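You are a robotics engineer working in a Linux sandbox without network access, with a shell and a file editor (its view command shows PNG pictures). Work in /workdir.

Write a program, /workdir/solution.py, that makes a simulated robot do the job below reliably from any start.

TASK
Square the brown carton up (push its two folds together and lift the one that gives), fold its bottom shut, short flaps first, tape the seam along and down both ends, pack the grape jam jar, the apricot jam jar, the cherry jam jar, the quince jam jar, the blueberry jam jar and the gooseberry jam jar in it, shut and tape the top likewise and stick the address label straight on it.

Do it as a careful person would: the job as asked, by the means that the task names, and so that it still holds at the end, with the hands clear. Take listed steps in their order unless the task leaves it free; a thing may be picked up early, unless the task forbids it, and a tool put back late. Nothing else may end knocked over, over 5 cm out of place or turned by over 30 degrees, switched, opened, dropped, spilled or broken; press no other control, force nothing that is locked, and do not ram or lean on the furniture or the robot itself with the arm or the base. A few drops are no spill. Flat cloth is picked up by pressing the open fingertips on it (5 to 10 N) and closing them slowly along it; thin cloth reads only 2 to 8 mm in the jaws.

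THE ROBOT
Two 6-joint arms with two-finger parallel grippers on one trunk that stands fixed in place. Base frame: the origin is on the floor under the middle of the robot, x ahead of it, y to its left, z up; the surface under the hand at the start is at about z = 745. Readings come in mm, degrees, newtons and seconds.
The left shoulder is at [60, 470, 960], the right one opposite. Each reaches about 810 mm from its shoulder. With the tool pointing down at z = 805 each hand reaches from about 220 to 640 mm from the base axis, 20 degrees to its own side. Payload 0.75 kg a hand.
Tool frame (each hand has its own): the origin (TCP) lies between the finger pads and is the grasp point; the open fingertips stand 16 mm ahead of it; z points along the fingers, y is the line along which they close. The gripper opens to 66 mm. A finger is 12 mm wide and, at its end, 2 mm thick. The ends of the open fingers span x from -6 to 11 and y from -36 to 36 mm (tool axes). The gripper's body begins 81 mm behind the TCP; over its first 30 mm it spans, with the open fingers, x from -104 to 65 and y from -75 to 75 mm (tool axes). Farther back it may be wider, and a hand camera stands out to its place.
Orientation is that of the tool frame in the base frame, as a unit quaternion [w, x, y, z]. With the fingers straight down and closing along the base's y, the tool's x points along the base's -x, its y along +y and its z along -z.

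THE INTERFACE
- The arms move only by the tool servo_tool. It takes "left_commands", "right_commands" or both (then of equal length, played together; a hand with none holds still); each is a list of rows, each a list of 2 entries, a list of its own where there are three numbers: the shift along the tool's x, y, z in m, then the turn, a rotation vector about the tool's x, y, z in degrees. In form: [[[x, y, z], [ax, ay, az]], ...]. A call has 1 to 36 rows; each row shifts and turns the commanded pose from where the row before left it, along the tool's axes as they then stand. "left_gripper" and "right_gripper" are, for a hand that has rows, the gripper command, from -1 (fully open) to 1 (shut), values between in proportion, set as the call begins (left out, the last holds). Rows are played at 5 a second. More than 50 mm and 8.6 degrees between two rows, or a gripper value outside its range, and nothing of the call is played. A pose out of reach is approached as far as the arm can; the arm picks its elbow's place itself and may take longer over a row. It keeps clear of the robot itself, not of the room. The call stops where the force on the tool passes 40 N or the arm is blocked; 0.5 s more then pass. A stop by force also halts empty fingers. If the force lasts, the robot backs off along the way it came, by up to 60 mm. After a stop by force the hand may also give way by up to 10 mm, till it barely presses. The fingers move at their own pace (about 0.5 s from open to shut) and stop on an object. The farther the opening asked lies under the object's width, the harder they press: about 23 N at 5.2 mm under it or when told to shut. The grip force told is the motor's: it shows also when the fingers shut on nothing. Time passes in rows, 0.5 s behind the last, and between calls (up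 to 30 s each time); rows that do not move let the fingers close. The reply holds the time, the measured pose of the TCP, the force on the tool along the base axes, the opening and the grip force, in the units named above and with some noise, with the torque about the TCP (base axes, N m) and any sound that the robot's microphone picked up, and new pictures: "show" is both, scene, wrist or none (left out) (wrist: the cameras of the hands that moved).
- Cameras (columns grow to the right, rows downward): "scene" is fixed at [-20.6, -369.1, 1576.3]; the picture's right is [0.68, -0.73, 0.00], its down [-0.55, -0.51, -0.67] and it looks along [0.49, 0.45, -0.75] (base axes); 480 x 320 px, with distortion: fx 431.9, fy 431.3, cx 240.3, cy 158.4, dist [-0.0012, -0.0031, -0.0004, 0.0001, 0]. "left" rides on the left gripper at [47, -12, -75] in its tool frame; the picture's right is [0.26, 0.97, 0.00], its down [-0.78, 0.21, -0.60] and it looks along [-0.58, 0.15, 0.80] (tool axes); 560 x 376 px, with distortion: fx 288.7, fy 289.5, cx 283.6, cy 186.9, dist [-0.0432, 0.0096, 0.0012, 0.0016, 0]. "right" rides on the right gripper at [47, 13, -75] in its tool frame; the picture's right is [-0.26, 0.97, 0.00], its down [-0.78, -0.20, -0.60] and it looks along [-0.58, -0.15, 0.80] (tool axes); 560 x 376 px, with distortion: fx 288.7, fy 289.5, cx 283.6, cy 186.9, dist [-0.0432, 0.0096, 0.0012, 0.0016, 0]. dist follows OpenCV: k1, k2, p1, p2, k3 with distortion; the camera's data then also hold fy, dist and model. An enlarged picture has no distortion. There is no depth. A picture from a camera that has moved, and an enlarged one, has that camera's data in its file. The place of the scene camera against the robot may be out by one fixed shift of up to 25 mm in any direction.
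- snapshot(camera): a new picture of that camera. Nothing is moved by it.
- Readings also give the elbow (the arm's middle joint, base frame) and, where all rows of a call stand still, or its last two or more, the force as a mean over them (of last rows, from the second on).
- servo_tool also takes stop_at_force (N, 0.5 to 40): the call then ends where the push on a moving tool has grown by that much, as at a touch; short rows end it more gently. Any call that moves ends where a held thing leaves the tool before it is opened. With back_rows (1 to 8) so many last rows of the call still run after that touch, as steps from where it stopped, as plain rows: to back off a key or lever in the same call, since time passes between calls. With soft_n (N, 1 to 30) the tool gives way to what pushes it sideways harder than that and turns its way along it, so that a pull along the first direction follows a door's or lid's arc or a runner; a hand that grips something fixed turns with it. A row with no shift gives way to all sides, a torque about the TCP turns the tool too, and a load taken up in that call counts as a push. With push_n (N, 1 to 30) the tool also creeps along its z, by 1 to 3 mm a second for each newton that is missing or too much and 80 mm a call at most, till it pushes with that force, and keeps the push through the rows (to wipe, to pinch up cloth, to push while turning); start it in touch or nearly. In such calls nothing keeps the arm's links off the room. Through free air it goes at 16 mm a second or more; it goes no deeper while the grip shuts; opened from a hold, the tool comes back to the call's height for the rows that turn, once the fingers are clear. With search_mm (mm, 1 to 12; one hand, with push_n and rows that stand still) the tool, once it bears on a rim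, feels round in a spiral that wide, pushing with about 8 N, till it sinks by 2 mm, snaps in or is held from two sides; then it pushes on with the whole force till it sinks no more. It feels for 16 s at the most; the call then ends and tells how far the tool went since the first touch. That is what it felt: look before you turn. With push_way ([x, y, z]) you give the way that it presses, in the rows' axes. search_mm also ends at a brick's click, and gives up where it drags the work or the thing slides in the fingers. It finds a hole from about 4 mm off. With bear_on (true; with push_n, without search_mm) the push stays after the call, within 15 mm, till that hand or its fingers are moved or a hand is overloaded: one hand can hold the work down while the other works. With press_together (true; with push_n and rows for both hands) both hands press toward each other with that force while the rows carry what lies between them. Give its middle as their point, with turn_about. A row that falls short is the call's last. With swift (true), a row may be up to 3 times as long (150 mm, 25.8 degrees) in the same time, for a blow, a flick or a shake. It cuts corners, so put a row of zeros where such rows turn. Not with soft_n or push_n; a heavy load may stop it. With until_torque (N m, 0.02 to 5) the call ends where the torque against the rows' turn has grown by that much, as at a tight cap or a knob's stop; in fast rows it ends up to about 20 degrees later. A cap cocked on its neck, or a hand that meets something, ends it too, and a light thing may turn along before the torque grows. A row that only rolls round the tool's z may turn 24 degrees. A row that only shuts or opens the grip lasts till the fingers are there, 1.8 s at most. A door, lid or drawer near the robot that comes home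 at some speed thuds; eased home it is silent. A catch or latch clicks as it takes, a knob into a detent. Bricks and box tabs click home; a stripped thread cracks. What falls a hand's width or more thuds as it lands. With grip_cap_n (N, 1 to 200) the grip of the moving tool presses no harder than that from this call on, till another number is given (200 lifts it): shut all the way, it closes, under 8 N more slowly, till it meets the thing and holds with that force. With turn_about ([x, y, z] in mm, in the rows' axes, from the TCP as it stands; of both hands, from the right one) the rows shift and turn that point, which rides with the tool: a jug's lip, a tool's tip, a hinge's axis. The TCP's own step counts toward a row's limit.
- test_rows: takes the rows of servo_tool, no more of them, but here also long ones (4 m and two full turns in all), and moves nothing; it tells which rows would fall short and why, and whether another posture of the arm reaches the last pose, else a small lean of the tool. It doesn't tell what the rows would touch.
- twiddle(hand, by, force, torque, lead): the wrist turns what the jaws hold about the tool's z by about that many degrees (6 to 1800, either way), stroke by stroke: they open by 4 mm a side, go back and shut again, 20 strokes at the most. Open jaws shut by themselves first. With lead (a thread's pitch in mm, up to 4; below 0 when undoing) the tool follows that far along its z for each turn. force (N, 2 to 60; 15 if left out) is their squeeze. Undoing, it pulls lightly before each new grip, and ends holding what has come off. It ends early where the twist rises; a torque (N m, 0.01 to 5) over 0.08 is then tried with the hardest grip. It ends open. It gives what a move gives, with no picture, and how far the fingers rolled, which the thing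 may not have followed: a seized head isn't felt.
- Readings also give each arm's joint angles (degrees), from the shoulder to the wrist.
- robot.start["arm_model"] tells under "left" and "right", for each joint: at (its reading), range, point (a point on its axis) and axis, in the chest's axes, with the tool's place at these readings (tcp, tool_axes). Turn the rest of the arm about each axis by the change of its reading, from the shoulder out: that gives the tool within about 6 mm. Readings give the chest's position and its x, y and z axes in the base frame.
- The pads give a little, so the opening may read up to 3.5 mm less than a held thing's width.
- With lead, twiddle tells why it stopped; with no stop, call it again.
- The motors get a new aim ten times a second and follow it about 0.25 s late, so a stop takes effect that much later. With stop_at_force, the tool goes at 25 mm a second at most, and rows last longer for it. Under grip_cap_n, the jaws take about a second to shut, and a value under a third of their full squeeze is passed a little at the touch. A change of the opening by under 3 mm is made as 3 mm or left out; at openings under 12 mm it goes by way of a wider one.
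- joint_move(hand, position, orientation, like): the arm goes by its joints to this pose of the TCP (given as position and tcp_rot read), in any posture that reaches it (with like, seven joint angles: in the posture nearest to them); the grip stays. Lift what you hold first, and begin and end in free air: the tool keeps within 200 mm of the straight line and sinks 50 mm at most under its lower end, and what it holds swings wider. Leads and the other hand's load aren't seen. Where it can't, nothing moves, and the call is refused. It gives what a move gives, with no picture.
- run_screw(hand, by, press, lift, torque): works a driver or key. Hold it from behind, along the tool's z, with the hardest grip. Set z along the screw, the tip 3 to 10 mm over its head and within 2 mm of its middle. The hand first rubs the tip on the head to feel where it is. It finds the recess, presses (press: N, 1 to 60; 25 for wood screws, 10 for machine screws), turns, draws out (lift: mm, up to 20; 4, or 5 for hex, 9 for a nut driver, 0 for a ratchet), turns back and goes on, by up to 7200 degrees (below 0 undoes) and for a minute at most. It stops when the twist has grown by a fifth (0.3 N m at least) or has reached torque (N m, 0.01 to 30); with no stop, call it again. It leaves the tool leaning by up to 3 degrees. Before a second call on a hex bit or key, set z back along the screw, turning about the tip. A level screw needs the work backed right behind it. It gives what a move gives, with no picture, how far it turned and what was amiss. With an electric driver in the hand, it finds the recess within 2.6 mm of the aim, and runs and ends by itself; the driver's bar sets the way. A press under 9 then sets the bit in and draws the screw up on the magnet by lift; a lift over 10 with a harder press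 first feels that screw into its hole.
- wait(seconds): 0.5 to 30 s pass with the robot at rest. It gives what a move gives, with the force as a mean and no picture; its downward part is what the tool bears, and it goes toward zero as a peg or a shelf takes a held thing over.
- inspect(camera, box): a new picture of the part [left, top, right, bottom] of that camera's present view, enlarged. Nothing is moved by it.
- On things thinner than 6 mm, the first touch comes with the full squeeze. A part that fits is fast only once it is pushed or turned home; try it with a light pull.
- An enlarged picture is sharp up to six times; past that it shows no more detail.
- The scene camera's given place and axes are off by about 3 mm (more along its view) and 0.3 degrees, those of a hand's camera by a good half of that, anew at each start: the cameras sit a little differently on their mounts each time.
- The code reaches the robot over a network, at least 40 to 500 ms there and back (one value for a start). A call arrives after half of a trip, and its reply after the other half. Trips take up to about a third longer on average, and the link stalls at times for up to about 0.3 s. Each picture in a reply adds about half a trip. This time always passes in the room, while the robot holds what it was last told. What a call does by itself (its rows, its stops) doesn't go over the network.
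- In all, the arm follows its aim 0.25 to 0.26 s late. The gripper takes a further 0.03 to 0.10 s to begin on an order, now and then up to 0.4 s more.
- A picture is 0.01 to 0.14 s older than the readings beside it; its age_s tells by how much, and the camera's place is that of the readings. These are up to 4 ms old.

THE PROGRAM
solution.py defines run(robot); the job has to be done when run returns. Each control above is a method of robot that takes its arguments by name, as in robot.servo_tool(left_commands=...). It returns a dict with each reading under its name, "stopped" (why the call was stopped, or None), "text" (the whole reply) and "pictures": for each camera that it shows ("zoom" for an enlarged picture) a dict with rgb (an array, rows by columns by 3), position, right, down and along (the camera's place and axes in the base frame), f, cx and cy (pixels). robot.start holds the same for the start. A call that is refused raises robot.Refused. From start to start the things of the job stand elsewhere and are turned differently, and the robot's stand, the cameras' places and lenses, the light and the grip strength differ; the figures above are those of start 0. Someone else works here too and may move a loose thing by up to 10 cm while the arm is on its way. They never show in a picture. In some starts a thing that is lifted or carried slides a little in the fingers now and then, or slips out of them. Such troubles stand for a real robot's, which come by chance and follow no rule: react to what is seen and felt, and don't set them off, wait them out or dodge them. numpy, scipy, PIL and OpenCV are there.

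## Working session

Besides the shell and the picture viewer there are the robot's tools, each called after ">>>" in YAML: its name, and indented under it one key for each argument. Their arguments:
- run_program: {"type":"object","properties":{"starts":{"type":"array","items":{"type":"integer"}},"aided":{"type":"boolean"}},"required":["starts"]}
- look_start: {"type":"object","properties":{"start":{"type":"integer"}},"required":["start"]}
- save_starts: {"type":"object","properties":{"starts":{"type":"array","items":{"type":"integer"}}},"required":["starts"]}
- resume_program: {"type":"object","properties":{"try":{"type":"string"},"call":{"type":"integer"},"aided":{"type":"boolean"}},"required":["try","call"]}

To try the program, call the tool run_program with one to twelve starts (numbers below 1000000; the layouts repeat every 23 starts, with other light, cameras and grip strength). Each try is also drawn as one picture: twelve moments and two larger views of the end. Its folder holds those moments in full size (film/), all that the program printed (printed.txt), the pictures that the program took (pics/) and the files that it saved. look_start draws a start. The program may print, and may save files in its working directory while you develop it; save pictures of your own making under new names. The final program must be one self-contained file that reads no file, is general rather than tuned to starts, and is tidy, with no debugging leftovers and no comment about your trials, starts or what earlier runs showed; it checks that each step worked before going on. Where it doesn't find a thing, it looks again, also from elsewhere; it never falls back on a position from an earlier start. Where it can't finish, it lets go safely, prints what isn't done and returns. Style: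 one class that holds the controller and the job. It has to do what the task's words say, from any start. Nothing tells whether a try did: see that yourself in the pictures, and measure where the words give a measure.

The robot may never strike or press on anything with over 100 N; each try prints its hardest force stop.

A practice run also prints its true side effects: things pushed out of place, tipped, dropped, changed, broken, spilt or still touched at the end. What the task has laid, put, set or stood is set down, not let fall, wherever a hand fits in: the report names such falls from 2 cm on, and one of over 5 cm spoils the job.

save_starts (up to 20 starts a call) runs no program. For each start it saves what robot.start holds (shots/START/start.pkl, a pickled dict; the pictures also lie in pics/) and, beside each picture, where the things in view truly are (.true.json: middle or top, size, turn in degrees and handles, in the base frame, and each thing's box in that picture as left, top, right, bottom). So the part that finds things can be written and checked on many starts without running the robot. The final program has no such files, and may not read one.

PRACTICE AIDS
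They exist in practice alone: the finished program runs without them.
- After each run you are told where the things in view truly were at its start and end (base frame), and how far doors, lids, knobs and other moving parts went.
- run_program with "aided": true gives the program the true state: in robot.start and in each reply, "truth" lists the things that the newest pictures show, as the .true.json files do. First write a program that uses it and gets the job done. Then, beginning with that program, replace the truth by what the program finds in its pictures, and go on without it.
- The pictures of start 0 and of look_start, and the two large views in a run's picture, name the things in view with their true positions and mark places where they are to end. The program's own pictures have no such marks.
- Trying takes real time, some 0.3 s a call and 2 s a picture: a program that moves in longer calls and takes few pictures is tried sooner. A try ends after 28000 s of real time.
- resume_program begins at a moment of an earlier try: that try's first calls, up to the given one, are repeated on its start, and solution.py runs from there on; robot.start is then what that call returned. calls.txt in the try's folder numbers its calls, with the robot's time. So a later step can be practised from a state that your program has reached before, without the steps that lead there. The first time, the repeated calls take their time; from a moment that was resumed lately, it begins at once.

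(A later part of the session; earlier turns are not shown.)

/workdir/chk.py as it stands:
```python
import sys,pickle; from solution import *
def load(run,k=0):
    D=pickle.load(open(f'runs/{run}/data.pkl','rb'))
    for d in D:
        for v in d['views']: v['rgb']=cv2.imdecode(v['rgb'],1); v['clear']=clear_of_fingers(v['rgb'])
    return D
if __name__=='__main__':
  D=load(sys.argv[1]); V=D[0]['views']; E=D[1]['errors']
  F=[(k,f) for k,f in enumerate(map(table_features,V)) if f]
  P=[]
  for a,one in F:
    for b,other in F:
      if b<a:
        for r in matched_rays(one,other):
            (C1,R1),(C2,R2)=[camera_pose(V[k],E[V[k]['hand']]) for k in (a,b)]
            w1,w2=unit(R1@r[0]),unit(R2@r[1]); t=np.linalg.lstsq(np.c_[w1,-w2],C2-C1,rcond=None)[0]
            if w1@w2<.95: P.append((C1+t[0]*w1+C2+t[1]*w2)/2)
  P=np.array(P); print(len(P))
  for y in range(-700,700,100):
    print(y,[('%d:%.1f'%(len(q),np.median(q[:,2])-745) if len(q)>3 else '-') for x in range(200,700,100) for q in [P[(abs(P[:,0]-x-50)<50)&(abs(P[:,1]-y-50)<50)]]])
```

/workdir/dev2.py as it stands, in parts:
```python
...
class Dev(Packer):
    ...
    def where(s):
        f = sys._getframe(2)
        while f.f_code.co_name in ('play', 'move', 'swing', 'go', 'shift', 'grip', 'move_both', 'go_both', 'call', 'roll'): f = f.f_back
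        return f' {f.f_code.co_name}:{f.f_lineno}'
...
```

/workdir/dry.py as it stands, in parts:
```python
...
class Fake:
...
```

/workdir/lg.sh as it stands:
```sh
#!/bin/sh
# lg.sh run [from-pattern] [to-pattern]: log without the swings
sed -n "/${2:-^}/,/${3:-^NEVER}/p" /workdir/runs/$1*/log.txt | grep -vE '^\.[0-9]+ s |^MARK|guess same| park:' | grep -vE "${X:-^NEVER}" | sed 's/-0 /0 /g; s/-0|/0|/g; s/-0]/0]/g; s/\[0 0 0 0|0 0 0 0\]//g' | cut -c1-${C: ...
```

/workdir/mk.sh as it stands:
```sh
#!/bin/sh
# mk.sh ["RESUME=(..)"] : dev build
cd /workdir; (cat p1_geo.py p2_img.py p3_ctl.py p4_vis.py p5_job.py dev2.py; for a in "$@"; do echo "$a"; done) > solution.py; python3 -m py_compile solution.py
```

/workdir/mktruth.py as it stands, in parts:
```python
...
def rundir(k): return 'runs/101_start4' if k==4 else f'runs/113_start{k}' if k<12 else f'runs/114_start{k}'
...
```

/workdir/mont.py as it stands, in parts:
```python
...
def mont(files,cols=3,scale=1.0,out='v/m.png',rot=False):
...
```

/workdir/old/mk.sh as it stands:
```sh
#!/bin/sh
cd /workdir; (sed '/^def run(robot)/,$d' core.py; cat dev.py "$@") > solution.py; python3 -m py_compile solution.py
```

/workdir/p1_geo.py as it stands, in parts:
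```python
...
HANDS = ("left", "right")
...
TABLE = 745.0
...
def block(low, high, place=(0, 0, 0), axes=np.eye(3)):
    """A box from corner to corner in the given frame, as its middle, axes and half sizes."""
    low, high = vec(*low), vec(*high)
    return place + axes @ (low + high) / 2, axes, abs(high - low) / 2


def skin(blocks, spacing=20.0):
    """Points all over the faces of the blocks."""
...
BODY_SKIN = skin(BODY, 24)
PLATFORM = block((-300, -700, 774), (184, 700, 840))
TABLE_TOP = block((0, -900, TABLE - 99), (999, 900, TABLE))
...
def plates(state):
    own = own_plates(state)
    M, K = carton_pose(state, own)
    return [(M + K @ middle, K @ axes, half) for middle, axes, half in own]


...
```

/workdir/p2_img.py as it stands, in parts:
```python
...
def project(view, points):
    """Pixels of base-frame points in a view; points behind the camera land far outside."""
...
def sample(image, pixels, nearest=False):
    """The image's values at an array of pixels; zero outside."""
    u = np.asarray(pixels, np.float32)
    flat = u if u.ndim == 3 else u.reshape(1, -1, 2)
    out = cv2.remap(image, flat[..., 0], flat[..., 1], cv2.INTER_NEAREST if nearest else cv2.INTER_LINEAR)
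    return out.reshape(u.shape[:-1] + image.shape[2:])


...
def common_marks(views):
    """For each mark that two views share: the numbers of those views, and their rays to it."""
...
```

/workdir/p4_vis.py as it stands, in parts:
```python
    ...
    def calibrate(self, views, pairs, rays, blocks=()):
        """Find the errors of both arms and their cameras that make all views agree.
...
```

```bash
cd /workdir; for k in 3 9 0; do echo "--- $k"; X='^\.|state|roller|^==|righting' ./lg.sh 115_start$k | cut -c1-150 | grep -vE "jars"; done | head -150
```

```text
--- 3
calibrated 2011 1.46 [[1.23, 0.59, -0.18, -3.05, -0.1, 2.62, -0.21, 0.3, 0.14, -0.04, -0.08, -0.01, 0.46, -0.12], [-0.46, -0.05, -0.08, 1.79, 0.21, 2.
calibrated 2011 0.57 [[1.12, 0.17, -0.39, -2.95, -0.1, 2.64, -0.19, 0.44, 0.39, -0.05, 0.02, -0.01, 0.33, 0.04], [-0.76, -0.0, -0.32, 1.84, 0.35, 2.8,
GOAL [367.4 -49.8  -5. ] 10
table -1.2
landed 3.4
  BOX 411 -50 y-16.2 r90 k2.1   guess 410 -46 y-16.7 r90 k2.1 
  BOX 388 -47 y-16.8 r90 k38.6 [0 -1 2 0|0 0 0 -1]  guess 396 -41 y-16.7 r90 k39.0 
  BOX 396 31 y73.5 r0 k51.1 [1 -1 -1 0|0 0 0 -1]  guess 365 30 y74.2 r0 k38.6 [0 -1 2 0|0 0 0 -1]
  BOX 394 31 y58.2 r0 k98.4 [1 -1 -1 0|0 0 0 -1]  guess 396 31 y55.0 r0 k90.0 [1 -1 -1 0|0 0 0 -1]
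TURN left [335.   10.  144.5] [35, 2, 0, 15, 0, -1] 14
  BOX 346 14 y141.9 r0 k88.2 [1 -1 -2 0|0 0 0 -1]  guess 335 10 y144.5 r0 k98.4 [1 -1 -1 0|0 0 0 -1]
TURN left [335.   10.  144.5] [35, 0, 0, 0, 0, -1] 31
  BOX 330 2 y144.6 r0 k87.7 [-1 -1 -2 0|0 0 0 -1]  guess 335 10 y144.5 r0 k88.2 [1 -1 -2 0|0 0 0 -1]
START ('right', -15, -10, 1) 6
  BOX 328 1 y-35.0 r0 k87.4 [-2 22 -1 -1|0 -1 0 0]  guess 330 2 y-35.4 r0 k87.7 [-2 24 -1 -1|0 -1 0 0]
START ('right', 0, 10, -1) 3
  BOX 327 4 y-34.9 r0 k87.8 [-2 22 -1 22|0 -1 0 0]  guess 328 1 y-35.0 r0 k87.5 [-2 22 -1 24|0 -1 0 0]
  BOX 316 11 y-35.0 r0 k87.3 [-2 56 -1 54|0 -1 0 0]  guess 327 4 y-34.9 r0 k87.8 [-2 55 -1 55|0 -1 0 0]
  BOX 318 8 y-36.6 r0 k90.9 [90 90 90 90|0 -1 0 0]  guess 316 11 y-35.0 r0 k87.3 [90 90 90 90|0 -1 0 0]
  droop 1.6 [47.5 -0.  -6.9] [93.6 17.5 -2.7]
heard ['', '', 'rip', '', 'rip', 'rip', 'rip, rip, rip, rip', '', '', '', 'rip', 'rip, snap', '', '']
  BOX 317 10 y-36.1 r0 k90.9 [90 90 90 90|0 -1 0 0]  guess 318 8 y-36.6 r0 k90.9 [90 90 90 90|0 -1 0 0]
TIP (380, 5, -60) 11
  BOX 382 10 y-60.8 r90 k89.1 [0 0 5 -1|90 90 90 90]  guess 380 5 y-60.0 r90 k89.1 [0 0 0 0|90 90 90 90]
  BOX 330 5 y-35.8 r0 k89.1 [1 0 -8 -1|90 90 90 90]  guess 335 10 y-35.5 r0 k89.1 [0 0 5 -1|90 90 90 90]
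  PLAN left spread_flaps -4 [3, -30, 1]
  BOX 328 3 y-35.1 r0 k89.2 [1 -25 -8 -26|90 90 90 90]  guess 330 5 y-35.8 r0 k89.1 [0 -27 0 -27|90 90 90 90]
START ('right', 0, 0, 1) 5
  BOX 328 4 y-35.5 r0 k89.0 [1 19 -8 -26|90 90 90 90]  guess 328 4 y-35.4 r0 k89.1 [1 24 -8 -26|90 90 90 90]
START ('right', 0, 10, -1) 3
  BOX 328 3 y-35.3 r0 k89.2 [1 19 -8 18|90 90 90 90]  guess 328 4 y-35.5 r0 k89.0 [1 19 -8 24|90 90 90 90]
  BOX 328 3 y-35.3 r0 k89.2 [1 49 -8 48|90 90 90 90]  guess 328 3 y-35.3 r0 k89.2 [1 55 -8 55|90 90 90 90]
  droop 1.3 [47.2  0.  -6.7] [93.5 18.8 -2.2]
heard ['', '', 'rip', '', '', 'rip', 'rip, rip, rip, rip', '', '', '', '', 'snap', '', '']
LABEL (30, 1) 11
  label [ 312. -169.   89.] yaw 19 tilt 42 [848.0, 921.0]
  label [ -6. -30.  50.] yaw -3 tilt 0 [845.0, 846.0]
DONE
--- 9
calibrated 2168 1.14 [[0.28, 0.05, -0.21, -0.6, 0.98, -4.94, 0.85, 1.3, 1.54, -0.14, 0.05, 0.01, 0.23, 0.1], [-0.37, -0.09, 0.21, 0.61, 0.69, -1.08, 0
calibrated 2168 0.58 [[0.36, -0.24, -0.26, -0.59, 1.1, -4.97, 1.28, 1.9, 0.62, -0.1, 0.05, -0.0, 0.13, 0.44], [-0.41, -0.05, 0.24, 0.6, 0.69, -1.05, 0
GOAL [367.4  49.8   5. ] 10
WAY 541 23 [([380.0, 57.0, -54.0], (180, -2, -2)), ([366.0, 43.0, 2.0], (90, -36, -36))]
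  BOX 381 60 y-54.2 r90 k2.0   guess 380 57 y-54.1 r90 k2.0 
WAY 73 8 [([367.0, 46.0, 2.0], (90, -2, -2))]
table -0.8
landed 3.2
  BOX 369 55 y4.6 r90 k2.1   guess 368 50 y5.3 r90 k2.1 
  BOX 351 55 y4.2 r90 k38.8 [0 0 0 0|0 -1 2 1]  guess 353 49 y5.3 r90 k39.0 
  BOX 389 43 y75.8 r0 k53.2 [0 0 -4 -1|0 -1 2 1]  guess 365 40 y74.1 r0 k38.8 [0 0 0 0|0 -1 2 1]
TURN left [389.   43.   68.5] [35, 2, 0, 0, 0, 1] 54
  BOX 401 38 y69.0 r0 k52.0 [0 0 -4 -1|0 -1 2 1]  guess 389 43 y68.5 r0 k53.2 [0 0 -4 -1|0 -1 2 1]
  BOX 403 38 y50.8 r0 k98.9 [0 0 -4 -1|0 0 2 1]  guess 401 38 y55.0 r0 k90.0 [0 0 -4 -1|0 0 2 1]
TURN left [335.   10.  -35.5] [35, 2, 0, 0, 0, 1] 54
  BOX 319 10 y-35.6 r0 k89.3 [0 0 -4 -1|0 0 2 1]  guess 335 10 y-35.5 r0 k98.9 [0 0 -4 -1|0 0 2 1]
TURN left [335.   10.  -35.5] [35, 2, 0, 0, 0, 1] 48
  BOX 329 5 y-35.2 r0 k88.9 [0 0 -4 -1|0 0 2 1]  guess 335 10 y-35.5 r0 k89.3 [0 0 -4 -1|0 0 2 1]
START ('right', -15, -10, 1) 2
START ('right', 0, 10, -1) 2
  BOX 331 5 y-34.4 r0 k87.4 [0 53 -4 53|0 0 2 0]  guess 330 6 y-33.9 r0 k88.1 [0 55 -4 55|0 0 2 0]
  BOX 336 0 y-36.1 r0 k92.7 [90 90 90 90|0 0 2 0]  guess 331 5 y-34.4 r0 k87.4 [90 90 90 90|0 0 2 0]
  droop 1.2 [46.8  1.1 -5.9] [93.7 18.6 -1.9]
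heard ['', '', '', '', '', '', 'rip, rip, rip', '', '', '', 'rip', 'snap', '', '']
  BOX 337 3 y-35.6 r0 k92.7 [90 90 90 90|0 0 2 0]  guess 336 0 y-36.1 r0 k92.7 [90 90 90 90|0 0 2 0]
TIP (380, 5, -60) 19
  BOX 382 12 y-60.8 r90 k87.3 [0 1 2 0|90 90 90 90]  guess 380 5 y-60.0 r90 k87.3 [0 0 0 0|90 90 90 90]
  BOX 333 9 y-36.1 r0 k87.4 [1 1 -8 0|90 90 90 90]  guess 335 10 y-35.5 r0 k87.3 [0 1 2 0|90 90 90 90]
  PLAN left spread_flaps -4 [3, -30, 1]
  BOX 334 6 y-35.0 r0 k87.5 [1 -25 -8 -26|90 90 90 90]  guess 333 9 y-36.1 r0 k87.4 [0 -27 0 -27|90 90 90 90]
  BOX 338 3 y-35.1 r0 k87.4 [1 -25 -8 -26|90 90 90 90]  guess 335 6 y-34.9 r0 k87.4 [1 -25 -8 -26|90 90 90 90]
EXC pack:1497/move:666/play:660/check:628 RuntimeError('stopped in row 5 (left hand): the held thing left the tool; the commanded pose is now the meas
--- 0
calibrated 1411 1.7 [[0.86, 0.05, 0.14, -0.87, -1.74, 2.52, -0.91, 0.06, 0.3, -0.05, -0.14, -0.01, 0.2, -0.0], [-0.59, 0.18, 0.52, -0.39, -0.05, 1.34,
calibrated 1411 0.58 [[0.82, 0.01, -0.1, -0.82, -1.59, 2.52, -0.4, 0.22, -1.6, -0.06, -0.16, -0.01, 0.17, -0.02], [-0.42, 0.12, 0.27, -0.31, 0.14, 1.3
GOAL [367.4  39.8   5. ] 8
table -1.0
landed 3.3
  BOX 405 51 y8.5 r90 k2.1   guess 404 46 y10.2 r90 k2.1 
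  BOX 385 46 y9.1 r90 k39.1 [0 0 0 0|0 0 2 0]  guess 389 43 y10.2 r90 k39.0 
  BOX 389 -7 y73.3 r0 k53.5 [0 -1 -2 0|0 0 2 0]  guess 365 -20 y74.0 r0 k39.1 [0 0 0 0|0 0 2 0]
  BOX 387 -3 y58.5 r0 k99.1 [0 -1 -2 0|0 1 2 -1]  guess 389 -7 y55.0 r0 k90.0 [0 -1 -2 0|0 1 2 -1]
TURN right [335.   10.  144.5] [35, 2, -40, 0, 0, 1] 32
  BOX 351 10 y144.4 r0 k88.6 [0 -1 -2 0|0 1 2 -1]  guess 335 10 y144.5 r0 k99.1 [0 -1 -2 0|0 1 2 -1]
TURN left [335.   10.  144.5] [35, 0, 0, 0, 0, -1] 27
  BOX 328 3 y144.9 r0 k88.2 [-2 -1 -2 0|0 1 2 -1]  guess 335 10 y144.5 r0 k88.6 [0 -1 -2 0|0 1 2 -1]
TURN left [335.   10.  144.5] [35, 0, 0, 0, 0, -1] 37
  BOX 331 2 y144.5 r0 k87.7 [-2 -1 -2 0|0 1 2 -1]  guess 335 10 y144.5 r0 k88.2 [-2 -1 -2 0|0 1 2 -1]
START ('right', -15, -10, 1) 7
  BOX 329 4 y-35.1 r0 k87.5 [-2 21 -2 -1|2 -1 0 1]  guess 331 2 y-35.5 r0 k87.7 [-2 24 -2 -1|2 -1 0 1]
START ('right', 0, 10, -1) 2
  BOX 326 7 y-34.1 r0 k87.4 [-2 21 -2 21|2 -1 0 0]  guess 329 4 y-35.1 r0 k87.5 [-2 21 -2 24|2 -1 0 0]
  BOX 313 16 y-35.3 r0 k87.4 [-2 54 -1 54|2 -1 0 0]  guess 326 7 y-34.1 r0 k87.4 [-2 55 -2 55|2 -1 0 0]
  BOX 315 11 y-37.1 r0 k92.3 [90 90 90 90|2 -1 0 0]  guess 313 16 y-35.3 r0 k87.4 [90 90 90 90|2 -1 0 0]
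  droop 1.9 [46.5 -3.  -6.6] [93.  17.5 -3.2]
heard ['', '', 'rip', '', '', 'rip', 'rip, rip, rip, rip', '', '', '', 'rip, rip', 'snap', '', '']
  BOX 315 14 y-36.9 r0 k92.2 [90 90 90 90|2 -1 0 0]  guess 315 11 y-37.1 r0 k92.3 [90 90 90 90|2 -1 0 0]
TIP (380, 25, -60) 22
  BOX 378 32 y-60.7 r90 k87.8 [0 0 1 -1|90 90 90 90]  guess 380 25 y-60.0 r90 k87.8 [0 0 0 0|90 90 90 90]
  BOX 331 6 y-35.4 r0 k87.7 [1 0 -8 -1|90 90 90 90]  guess 335 10 y-35.5 r0 k87.8 [0 0 1 -1|90 90 90 90]
  PLAN left spread_flaps -4 [3, -30, 1]
  BOX 329 6 y-34.4 r0 k87.7 [1 -24 -8 -25|90 90 90 90]  guess 331 6 y-35.4 r0 k87.7 [0 -27 0 -27|90 90 90 90]
  BOX 326 8 y-33.9 r0 k87.9 [1 -24 -8 -25|90 90 90 90]  guess 330 5 y-34.0 r0 k87.8 [1 -24 -8 -25|90 90 90 90]
  BOX 323 11 y-33.1 r0 k87.8 [1 -24 -8 -25|90 90 90 90]  guess 326 8 y-33.9 r0 k87.9 [1 -24 -8 -25|90 90 90 90]
EXC pack:1496/move:666/play:660/check:628 RuntimeError('stopped in row 6 (left hand): the held thing left the tool; the commanded pose is now the meas
```

```bash
cd /workdir && tail -8 runs/115_start21/log.txt | cut -c1-420; echo; tail -9 runs/115_start9/log.txt | cut -c1-250; echo; tail -9 runs/115_start0/log.txt | cut -c1-250
```

```text
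WAY 275 20 [([366.0, -35.0, -5.0], (90, 134, 100))]
.46 s slide:1020 |l [322 78 807] e[-0.1 0.9 4.9] F[-4 8 2] w66
.47 s slide:1020 |r [376 -187 810] e[4.4 1 7.6] F[1 0 3] w66
  BOX 464 -49 y3.3 r90 k2.0 [0 0 0 0|0 0 0 0]  guess same
.51 p slide:1026 |l [322 77 763] e[0.2 1.4 0.5] F[-2 5 0] w66 |r [371 -188 763] e[-1.4 -0.9 0.6] F[-3 -2 0] w66
.52 p slide:1027 |l [323 67 762] e[0.2 2.5 0.1] F[-2 7 1] w66 |r [371 -178 762] e[-0.1 -1.9 0.2] F[-2 -8 0] w66
.53 p slide:1028 |l [252 96 762] e[7.1 2.8 0.1] F[6 0 -5] w66 |r [258 -154 763] e[0.4 -1.2 0.6] F[5 -1 -2] w66 TEXT , 1188.9] left hand out of reach, approached as far as the arm can: row 18 (row 18: the arm would meet the robot's body; short by 4.0 mm and 0.0 degrees) right_position: [256.1, -161.9, 761.9] right_tcp_rot: [0.032, -0.66, 0.749, 0.052] right_ft_force: [5.4, -
EXC open_up:1035/lay_out:967/slide:1028/move_both:679/play:660/check:628 RuntimeError('the left hand fell short')

.474 s pack:1486 |l [432 353 866] e[2.9 -1.9 6.9] F[1 0 3] w57
.475 p pack:1487 |l [432 352 865] e[3.1 -2.4 5.5] F[0 -1 3] w66
.477 p pack:1489 |l [429 354 834] e[-1 -0.6 -0.1] F[-2 1 1] w66
.478 p settle:696 |l [430 354 834] e[0.1 -0.5 0 ] F[-2 2 0] w66
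.479 p pack:1491 |l [429 354 815] e[-0.4 -0.6 0.7] F[-1 0 0] w66
.480 p pack:1492 |l [430 354 814] e[0.5 -0.6 0.3] F[4 -2 0] w50
.481 p pack:1496 |l [429 354 833] e[-0.3 0.1 -1.4] F[3 -1 -4] w50
.482 p pack:1497 |l [430 353 957] e[122.6 290.2 -24.2] F[1 0 0] w0 STOP stopped in row 5 (left hand): the held thing left the tool; the commanded pose is now the measured one
EXC pack:1497/move:666/play:660/check:628 RuntimeError('stopped in row 5 (left hand): the held thing left the tool; the commanded pose is now the measured one')

.477 s pack:1486 |l [388 217 1007] e[0.5 -3.7 -2 ] F[9 -8 2] w57
.478 s pack:1486 |l [388 217 867] e[1.2 -3.9 7.6] F[1 -2 4] w57
.479 p pack:1487 |l [388 218 866] e[1.3 -3.7 6.3] F[0 1 3] w66
.481 p pack:1489 |l [386 221 835] e[-1.4 -0.1 0.7] F[-4 2 -1] w66
.482 p settle:696 |l [386 221 835] e[-0.6 0.3 0.8] F[-4 3 -1] w66
.483 p pack:1491 |l [387 221 815] e[-0.1 0 0.7] F[-2 1 0] w66
.484 p pack:1492 |l [388 221 815] e[0.4 0.1 1 ] F[3 -2 1] w47
.485 p pack:1496 |l [386 222 836] e[-1 0.7 1.7] F[-4 3 0] w0 STOP stopped in row 6 (left hand): the held thing left the tool; the commanded pose is now the measured one
EXC pack:1496/move:666/play:660/check:628 RuntimeError('stopped in row 6 (left hand): the held thing left the tool; the commanded pose is now the measured one')
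```

```bash
cd /workdir && sed -i 's/PLATFORM = block((-300, -700, 774), (184, 700, 840))/PLATFORM = block((-300, -700, 774), (184, 700, 845))/' p1_geo.py && cat > t7.py <<'EOF'
from chk import *; from mont import mont
D=load('115_start3'); print([(i,d['kind'][:4],d.get('by','')[:4],len(d['views'])) for i,d in enumerate(D)])
V=D[0]['views']; mont([V[k]['rgb'][...,::-1].copy() for k in (0,2,3,4,5,6,7,8,9,11,13,14)],3,.75,rot=True)
EOF
python3 t7.py | cut -c1-1500
```

```text
[(0, 'surv', '', 18), (1, 'cali', '', 0), (2, 'cart', 'find', 2), (3, 'cart', 'conf', 2), (4, 'cart', 'open', 1), (5, 'cart', 'find', 2), (6, 'cart', 'conf', 2), (7, 'cart', 'find', 2), (8, 'cart', 'conf', 2), (9, 'cart', 'find', 2), (10, 'cart', 'conf', 2), (11, 'cart', 'find', 2), (12, 'cart', 'conf', 2), (13, 'cart', 'find', 2), (14, 'cart', 'find', 2), (15, 'cart', 'conf', 2), (16, 'cart', 'find', 2), (17, 'cart', 'conf', 2), (18, 'cart', 'find', 2), (19, 'cart', 'conf', 2), (20, 'cart', 'find', 2), (21, 'cart', 'conf', 2), (22, 'cart', 'find', 1), (23, 'gun', '', 1), (24, 'gun_', '', 1), (25, 'gras', '', 1), (26, 'held', '', 1), (27, 'cart', 'find', 2), (28, 'cart', 'conf', 2), (29, 'cart', 'find', 2), (30, 'cart', 'conf', 2), (31, 'cart', 'find', 2), (32, 'cart', 'conf', 2), (33, 'cart', 'find', 2), (34, 'jar', '', 1), (35, 'cart', 'pack', 1), (36, 'pack', '', 1), (37, 'jar', '', 1), (38, 'cart', 'pack', 1), (39, 'pack', '', 1), (40, 'jar', '', 1), (41, 'cart', 'pack', 1), (42, 'pack', '', 1), (43, 'jar', '', 1), (44, 'cart', 'pack', 1), (45, 'pack', '', 1), (46, 'jar', '', 1), (47, 'cart', 'pack', 1), (48, 'pack', '', 1), (49, 'jar', '', 1), (50, 'cart', 'pack', 1), (51, 'pack', '', 1), (52, 'cart', 'find', 2), (53, 'cart', 'conf', 2), (54, 'cart', 'find', 2), (55, 'cart', 'conf', 2), (56, 'cart',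 'find', 2), (57, 'cart', 'conf', 2), (58, 'cart', 'find', 2), (59, 'cart', 'conf', 2), (60, 'cart', 'find', 1), (61, 'gun', '', 1), (62, 'gun_', '', 1), (63, 'gras', '', 1), 
```

View /workdir/v/m.png

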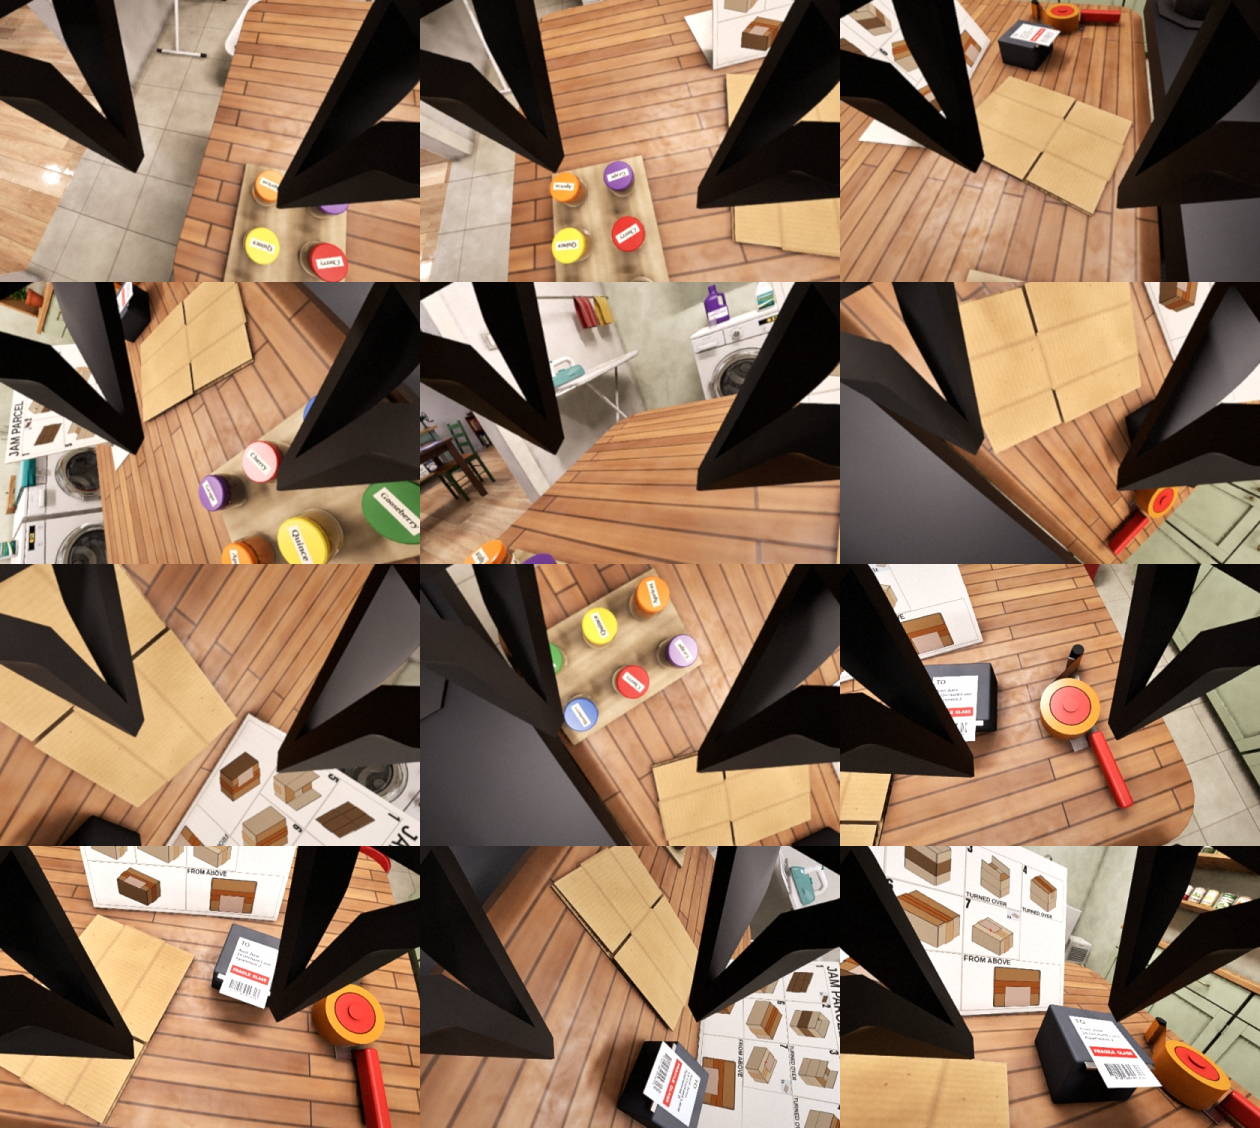

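```bash
cd /workdir && cat > mksurv.py <<'EOF'
"""calibrated (pass 1 only) surveys for all layouts -> surv/K.pkl"""
import pickle,os,sys,dry,mktruth
from chk import *
from multiprocessing import Pool
def one(k,run=None):
    D=load(run or mktruth.rundir(k)[5:]); V=D[0]['views']; os.chdir('/tmp'); f=dry.Fake(k); b=Dev(f); f.b=b; os.chdir('/workdir')
    marks=common_marks(V); b.calibrate(V,*marks)
    pickle.dump((V,marks,b.errors),open(f'surv/{k}.pkl','wb')); return k,len(marks[0])
if __name__=='__main__':
    os.makedirs('surv',exist_ok=True)
    with Pool(2) as p: print(p.map(one,range(23)))
EOF
./mk.sh; time python3 mksurv.py; cat > t7.py <<'EOF'
from chk import *; from mont import mont
import warnings; warnings.simplefilter('ignore')
ims=[]
for k in range(23):
    V=pickle.load(open(f'surv/{k}.pkl','rb'))[0]
    y,x=np.meshgrid(np.arange(680,-680,-3.3),np.arange(720,170,-3.3)); P=np.stack([x,y,x*0+TABLE+12],-1); S=[]
    for v in V:
        u=project(v,P); m=sample(v['clear'],u,True)>0; S.append(np.where(m[...,None],sample(v['rgb'],u),np.nan))
    im=np.nan_to_num(np.nanmedian(S,0)).astype(np.uint8)[...,::-1].copy(); cv2.putText(im,str(k),(3,18),0,.6,(255,255,0),2); ims.append(im)
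mont(ims,3)
EOF
python3 t7.py
```

```text
[(0, 1369), (1, 2201), (2, 2185), (3, 2113), (4, 2260), (5, 1686), (6, 2474), (7, 2353), (8, 2029), (9, 2240), (10, 2067), (11, 2097), (12, 2294), (13, 1573), (14, 1650), (15, 1505), (16, 2275), (17, 2019), (18, 2247), (19, 2580), (20, 2065), (21, 1673), (22, 1744)]
real	1m58.061s
user	3m40.890s
sys	0m13.292s
```

View /workdir/v/m.png

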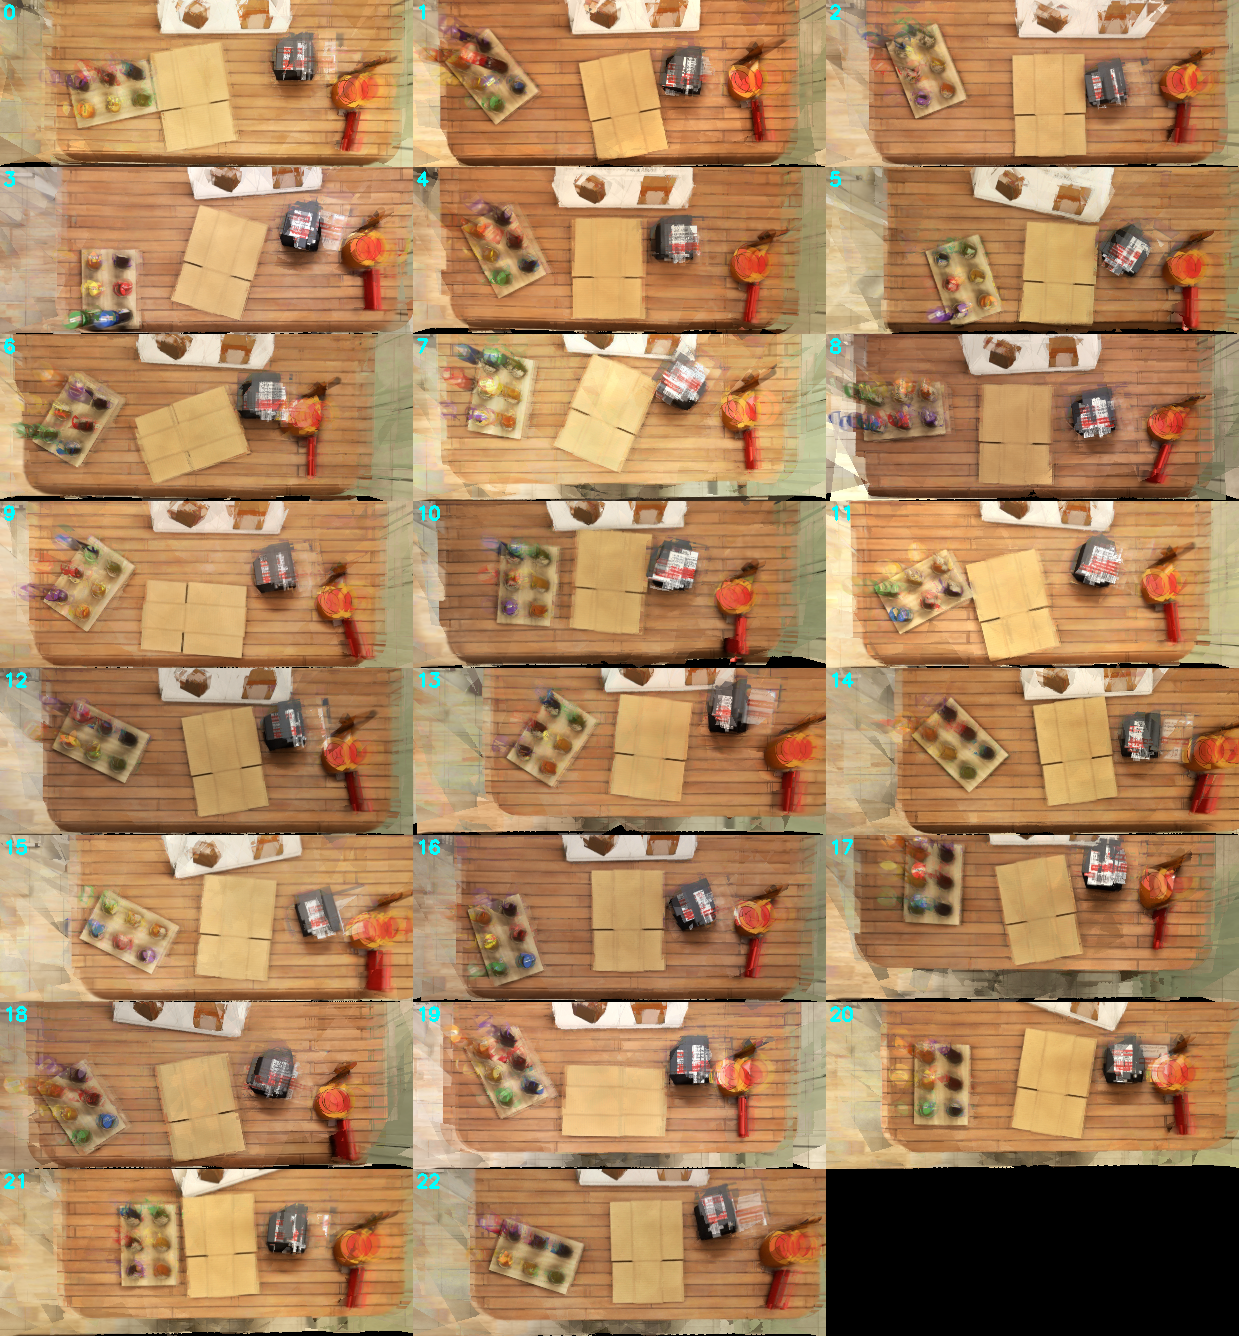

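```bash
cd /workdir && cat > t7.py <<'EOF'
from chk import *; from mont import mont
D=load('115_start3'); ims=[]
for i in (4,5,6,7,8,9,10,15,18,19,21,22,27,28,29,30,33,35):
    for v in D[i]['views']:
        im=v['rgb'][::-1,::-1,::-1].copy(); cv2.putText(im,'%d%s %s'%(i,v['hand'][0],D[i]['by'][:4]),(3,365),0,1,(255,255,0),2); ims.append(im)
mont(ims,5,.5)
EOF
python3 t7.py
```

```text
(no output)
```

View /workdir/v/m.png

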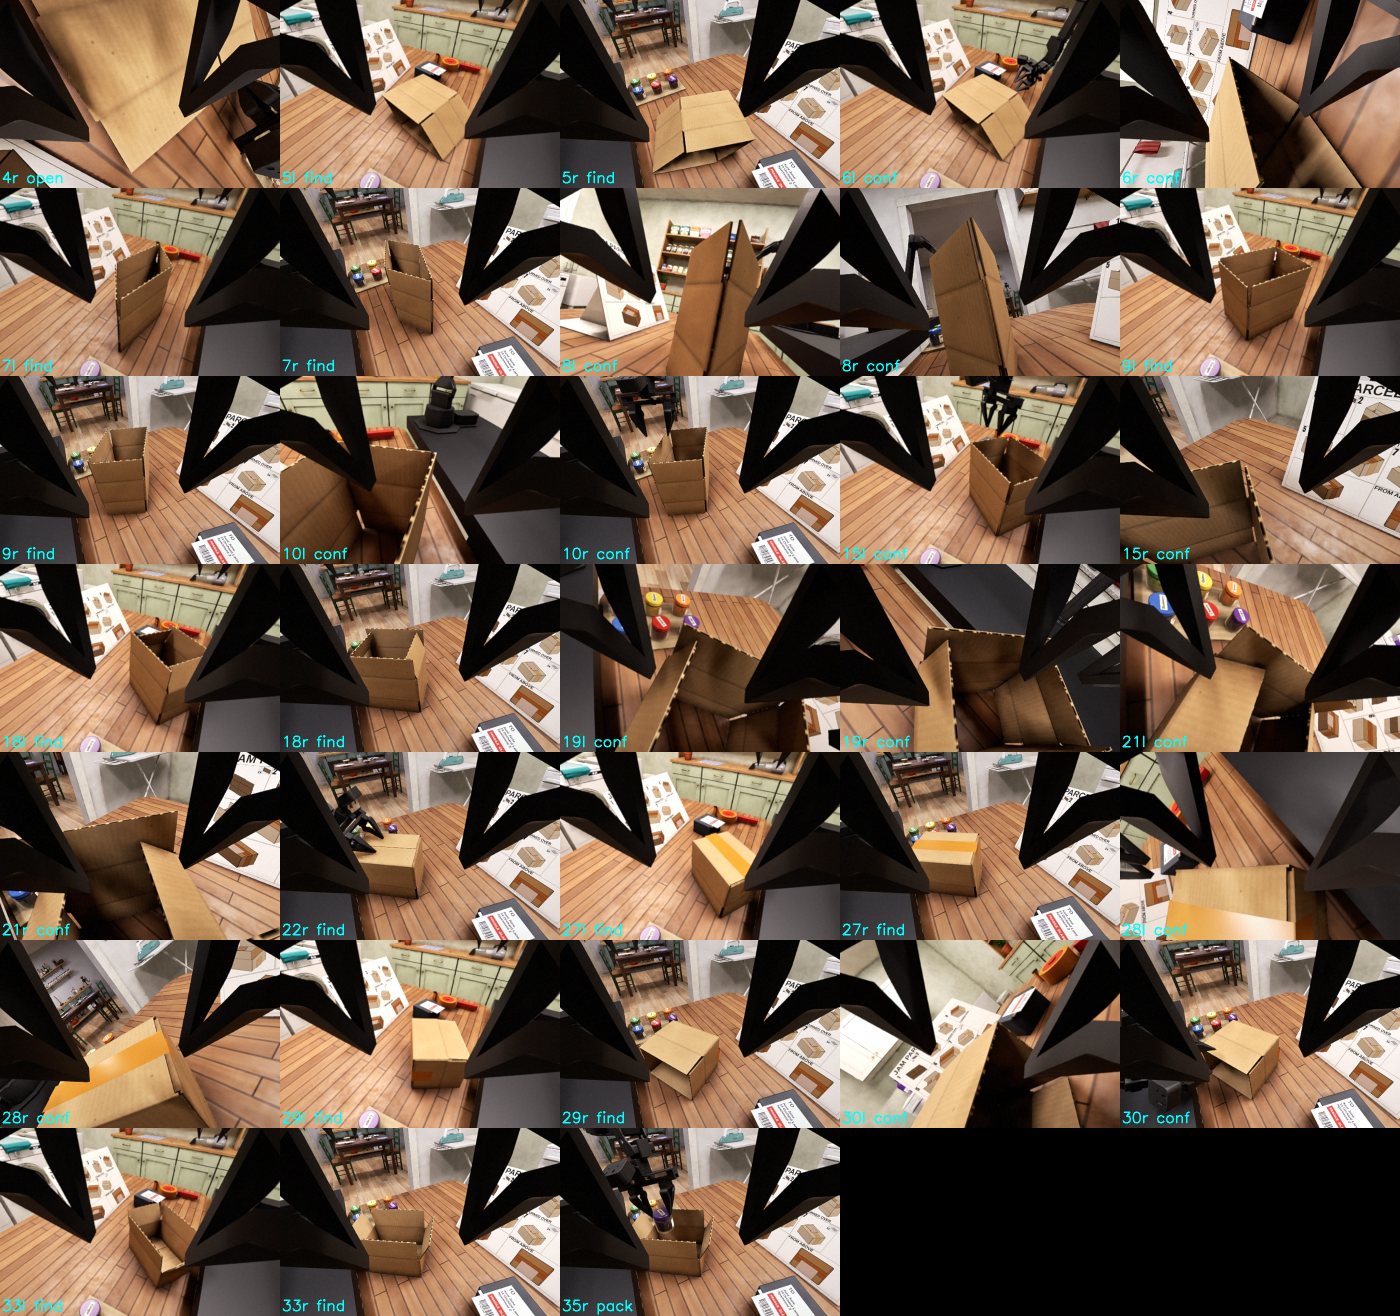

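```bash
cd /workdir && cat > t8.py <<'EOF'
from chk import *; from mont import mont
def mask(v,blocks):
    m=np.zeros(v['rgb'].shape[:2],np.uint8)
    for b in blocks:
        P=skin([b],30); P=P[(P-v['C'])@v['R'][:,2]>20]
        if len(P)>3: cv2.fillConvexPoly(m,cv2.convexHull(project(v,P).astype(np.int32)),1)
    return m
ims=[]
for run in ('115_start3','115_start9','115_start0'):
  D=load(run)
  for hand in HANDS:
    H=np.zeros((240,300,3)); med=[]
    for d in D:
      if d['kind']=='carton' and d['by']=='find_carton' and d['true'] is not None:
        for v in d['views']:
          if v['hand']!=hand: continue
          L=np.log(cv2.GaussianBlur(v['rgb'].astype(np.float32),(0,0),1)+4); a,b=L[...,0]-L[...,1],L[...,1]-L[...,2]
          m=mask(v,plates(d['true'])); c=(cv2.erode(m,np.ones((5,5)))&v['clear'])>0
          t=mask(v,[block((260,-400,744),(560,400,745))])&v['clear']&(1-cv2.dilate(m|mask(v,sum(d['things'].values(),[])),np.ones((7,7))))>0
          o=(v['clear']>0)&~t&~(cv2.dilate(m,np.ones((5,5)))>0)
          med.append((np.median(a[t]),np.median(b[t]),np.median(v['rgb'][t][:,1])/100))
          for ch,s in enumerate((o,c,t)): H[...,ch]+=np.histogram2d(-b[s],a[s],(240,300),((-1.3,.3),(-.2,1)))[0]
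    print(run,hand,np.round(np.mean(med,0),3).tolist(),np.round(np.std(med,0),3).tolist())
    ims.append(np.clip(np.log1p(H)*36,0,255).astype(np.uint8))
mont(ims,3)
EOF
python3 t8.py
```

```text
115_start3 left [0.271, 0.247, 1.587] [0.011, 0.006, 0.112]
115_start3 right [0.31, 0.298, 1.367] [0.006, 0.004, 0.041]
115_start9 left [0.254, 0.341, 1.535] [0.023, 0.021, 0.113]
115_start9 right [0.343, 0.417, 1.401] [0.014, 0.013, 0.078]
115_start0 left [0.265, 0.41, 1.552] [0.01, 0.029, 0.055]
115_start0 right [0.303, 0.444, 1.58] [0.01, 0.006, 0.069]
```

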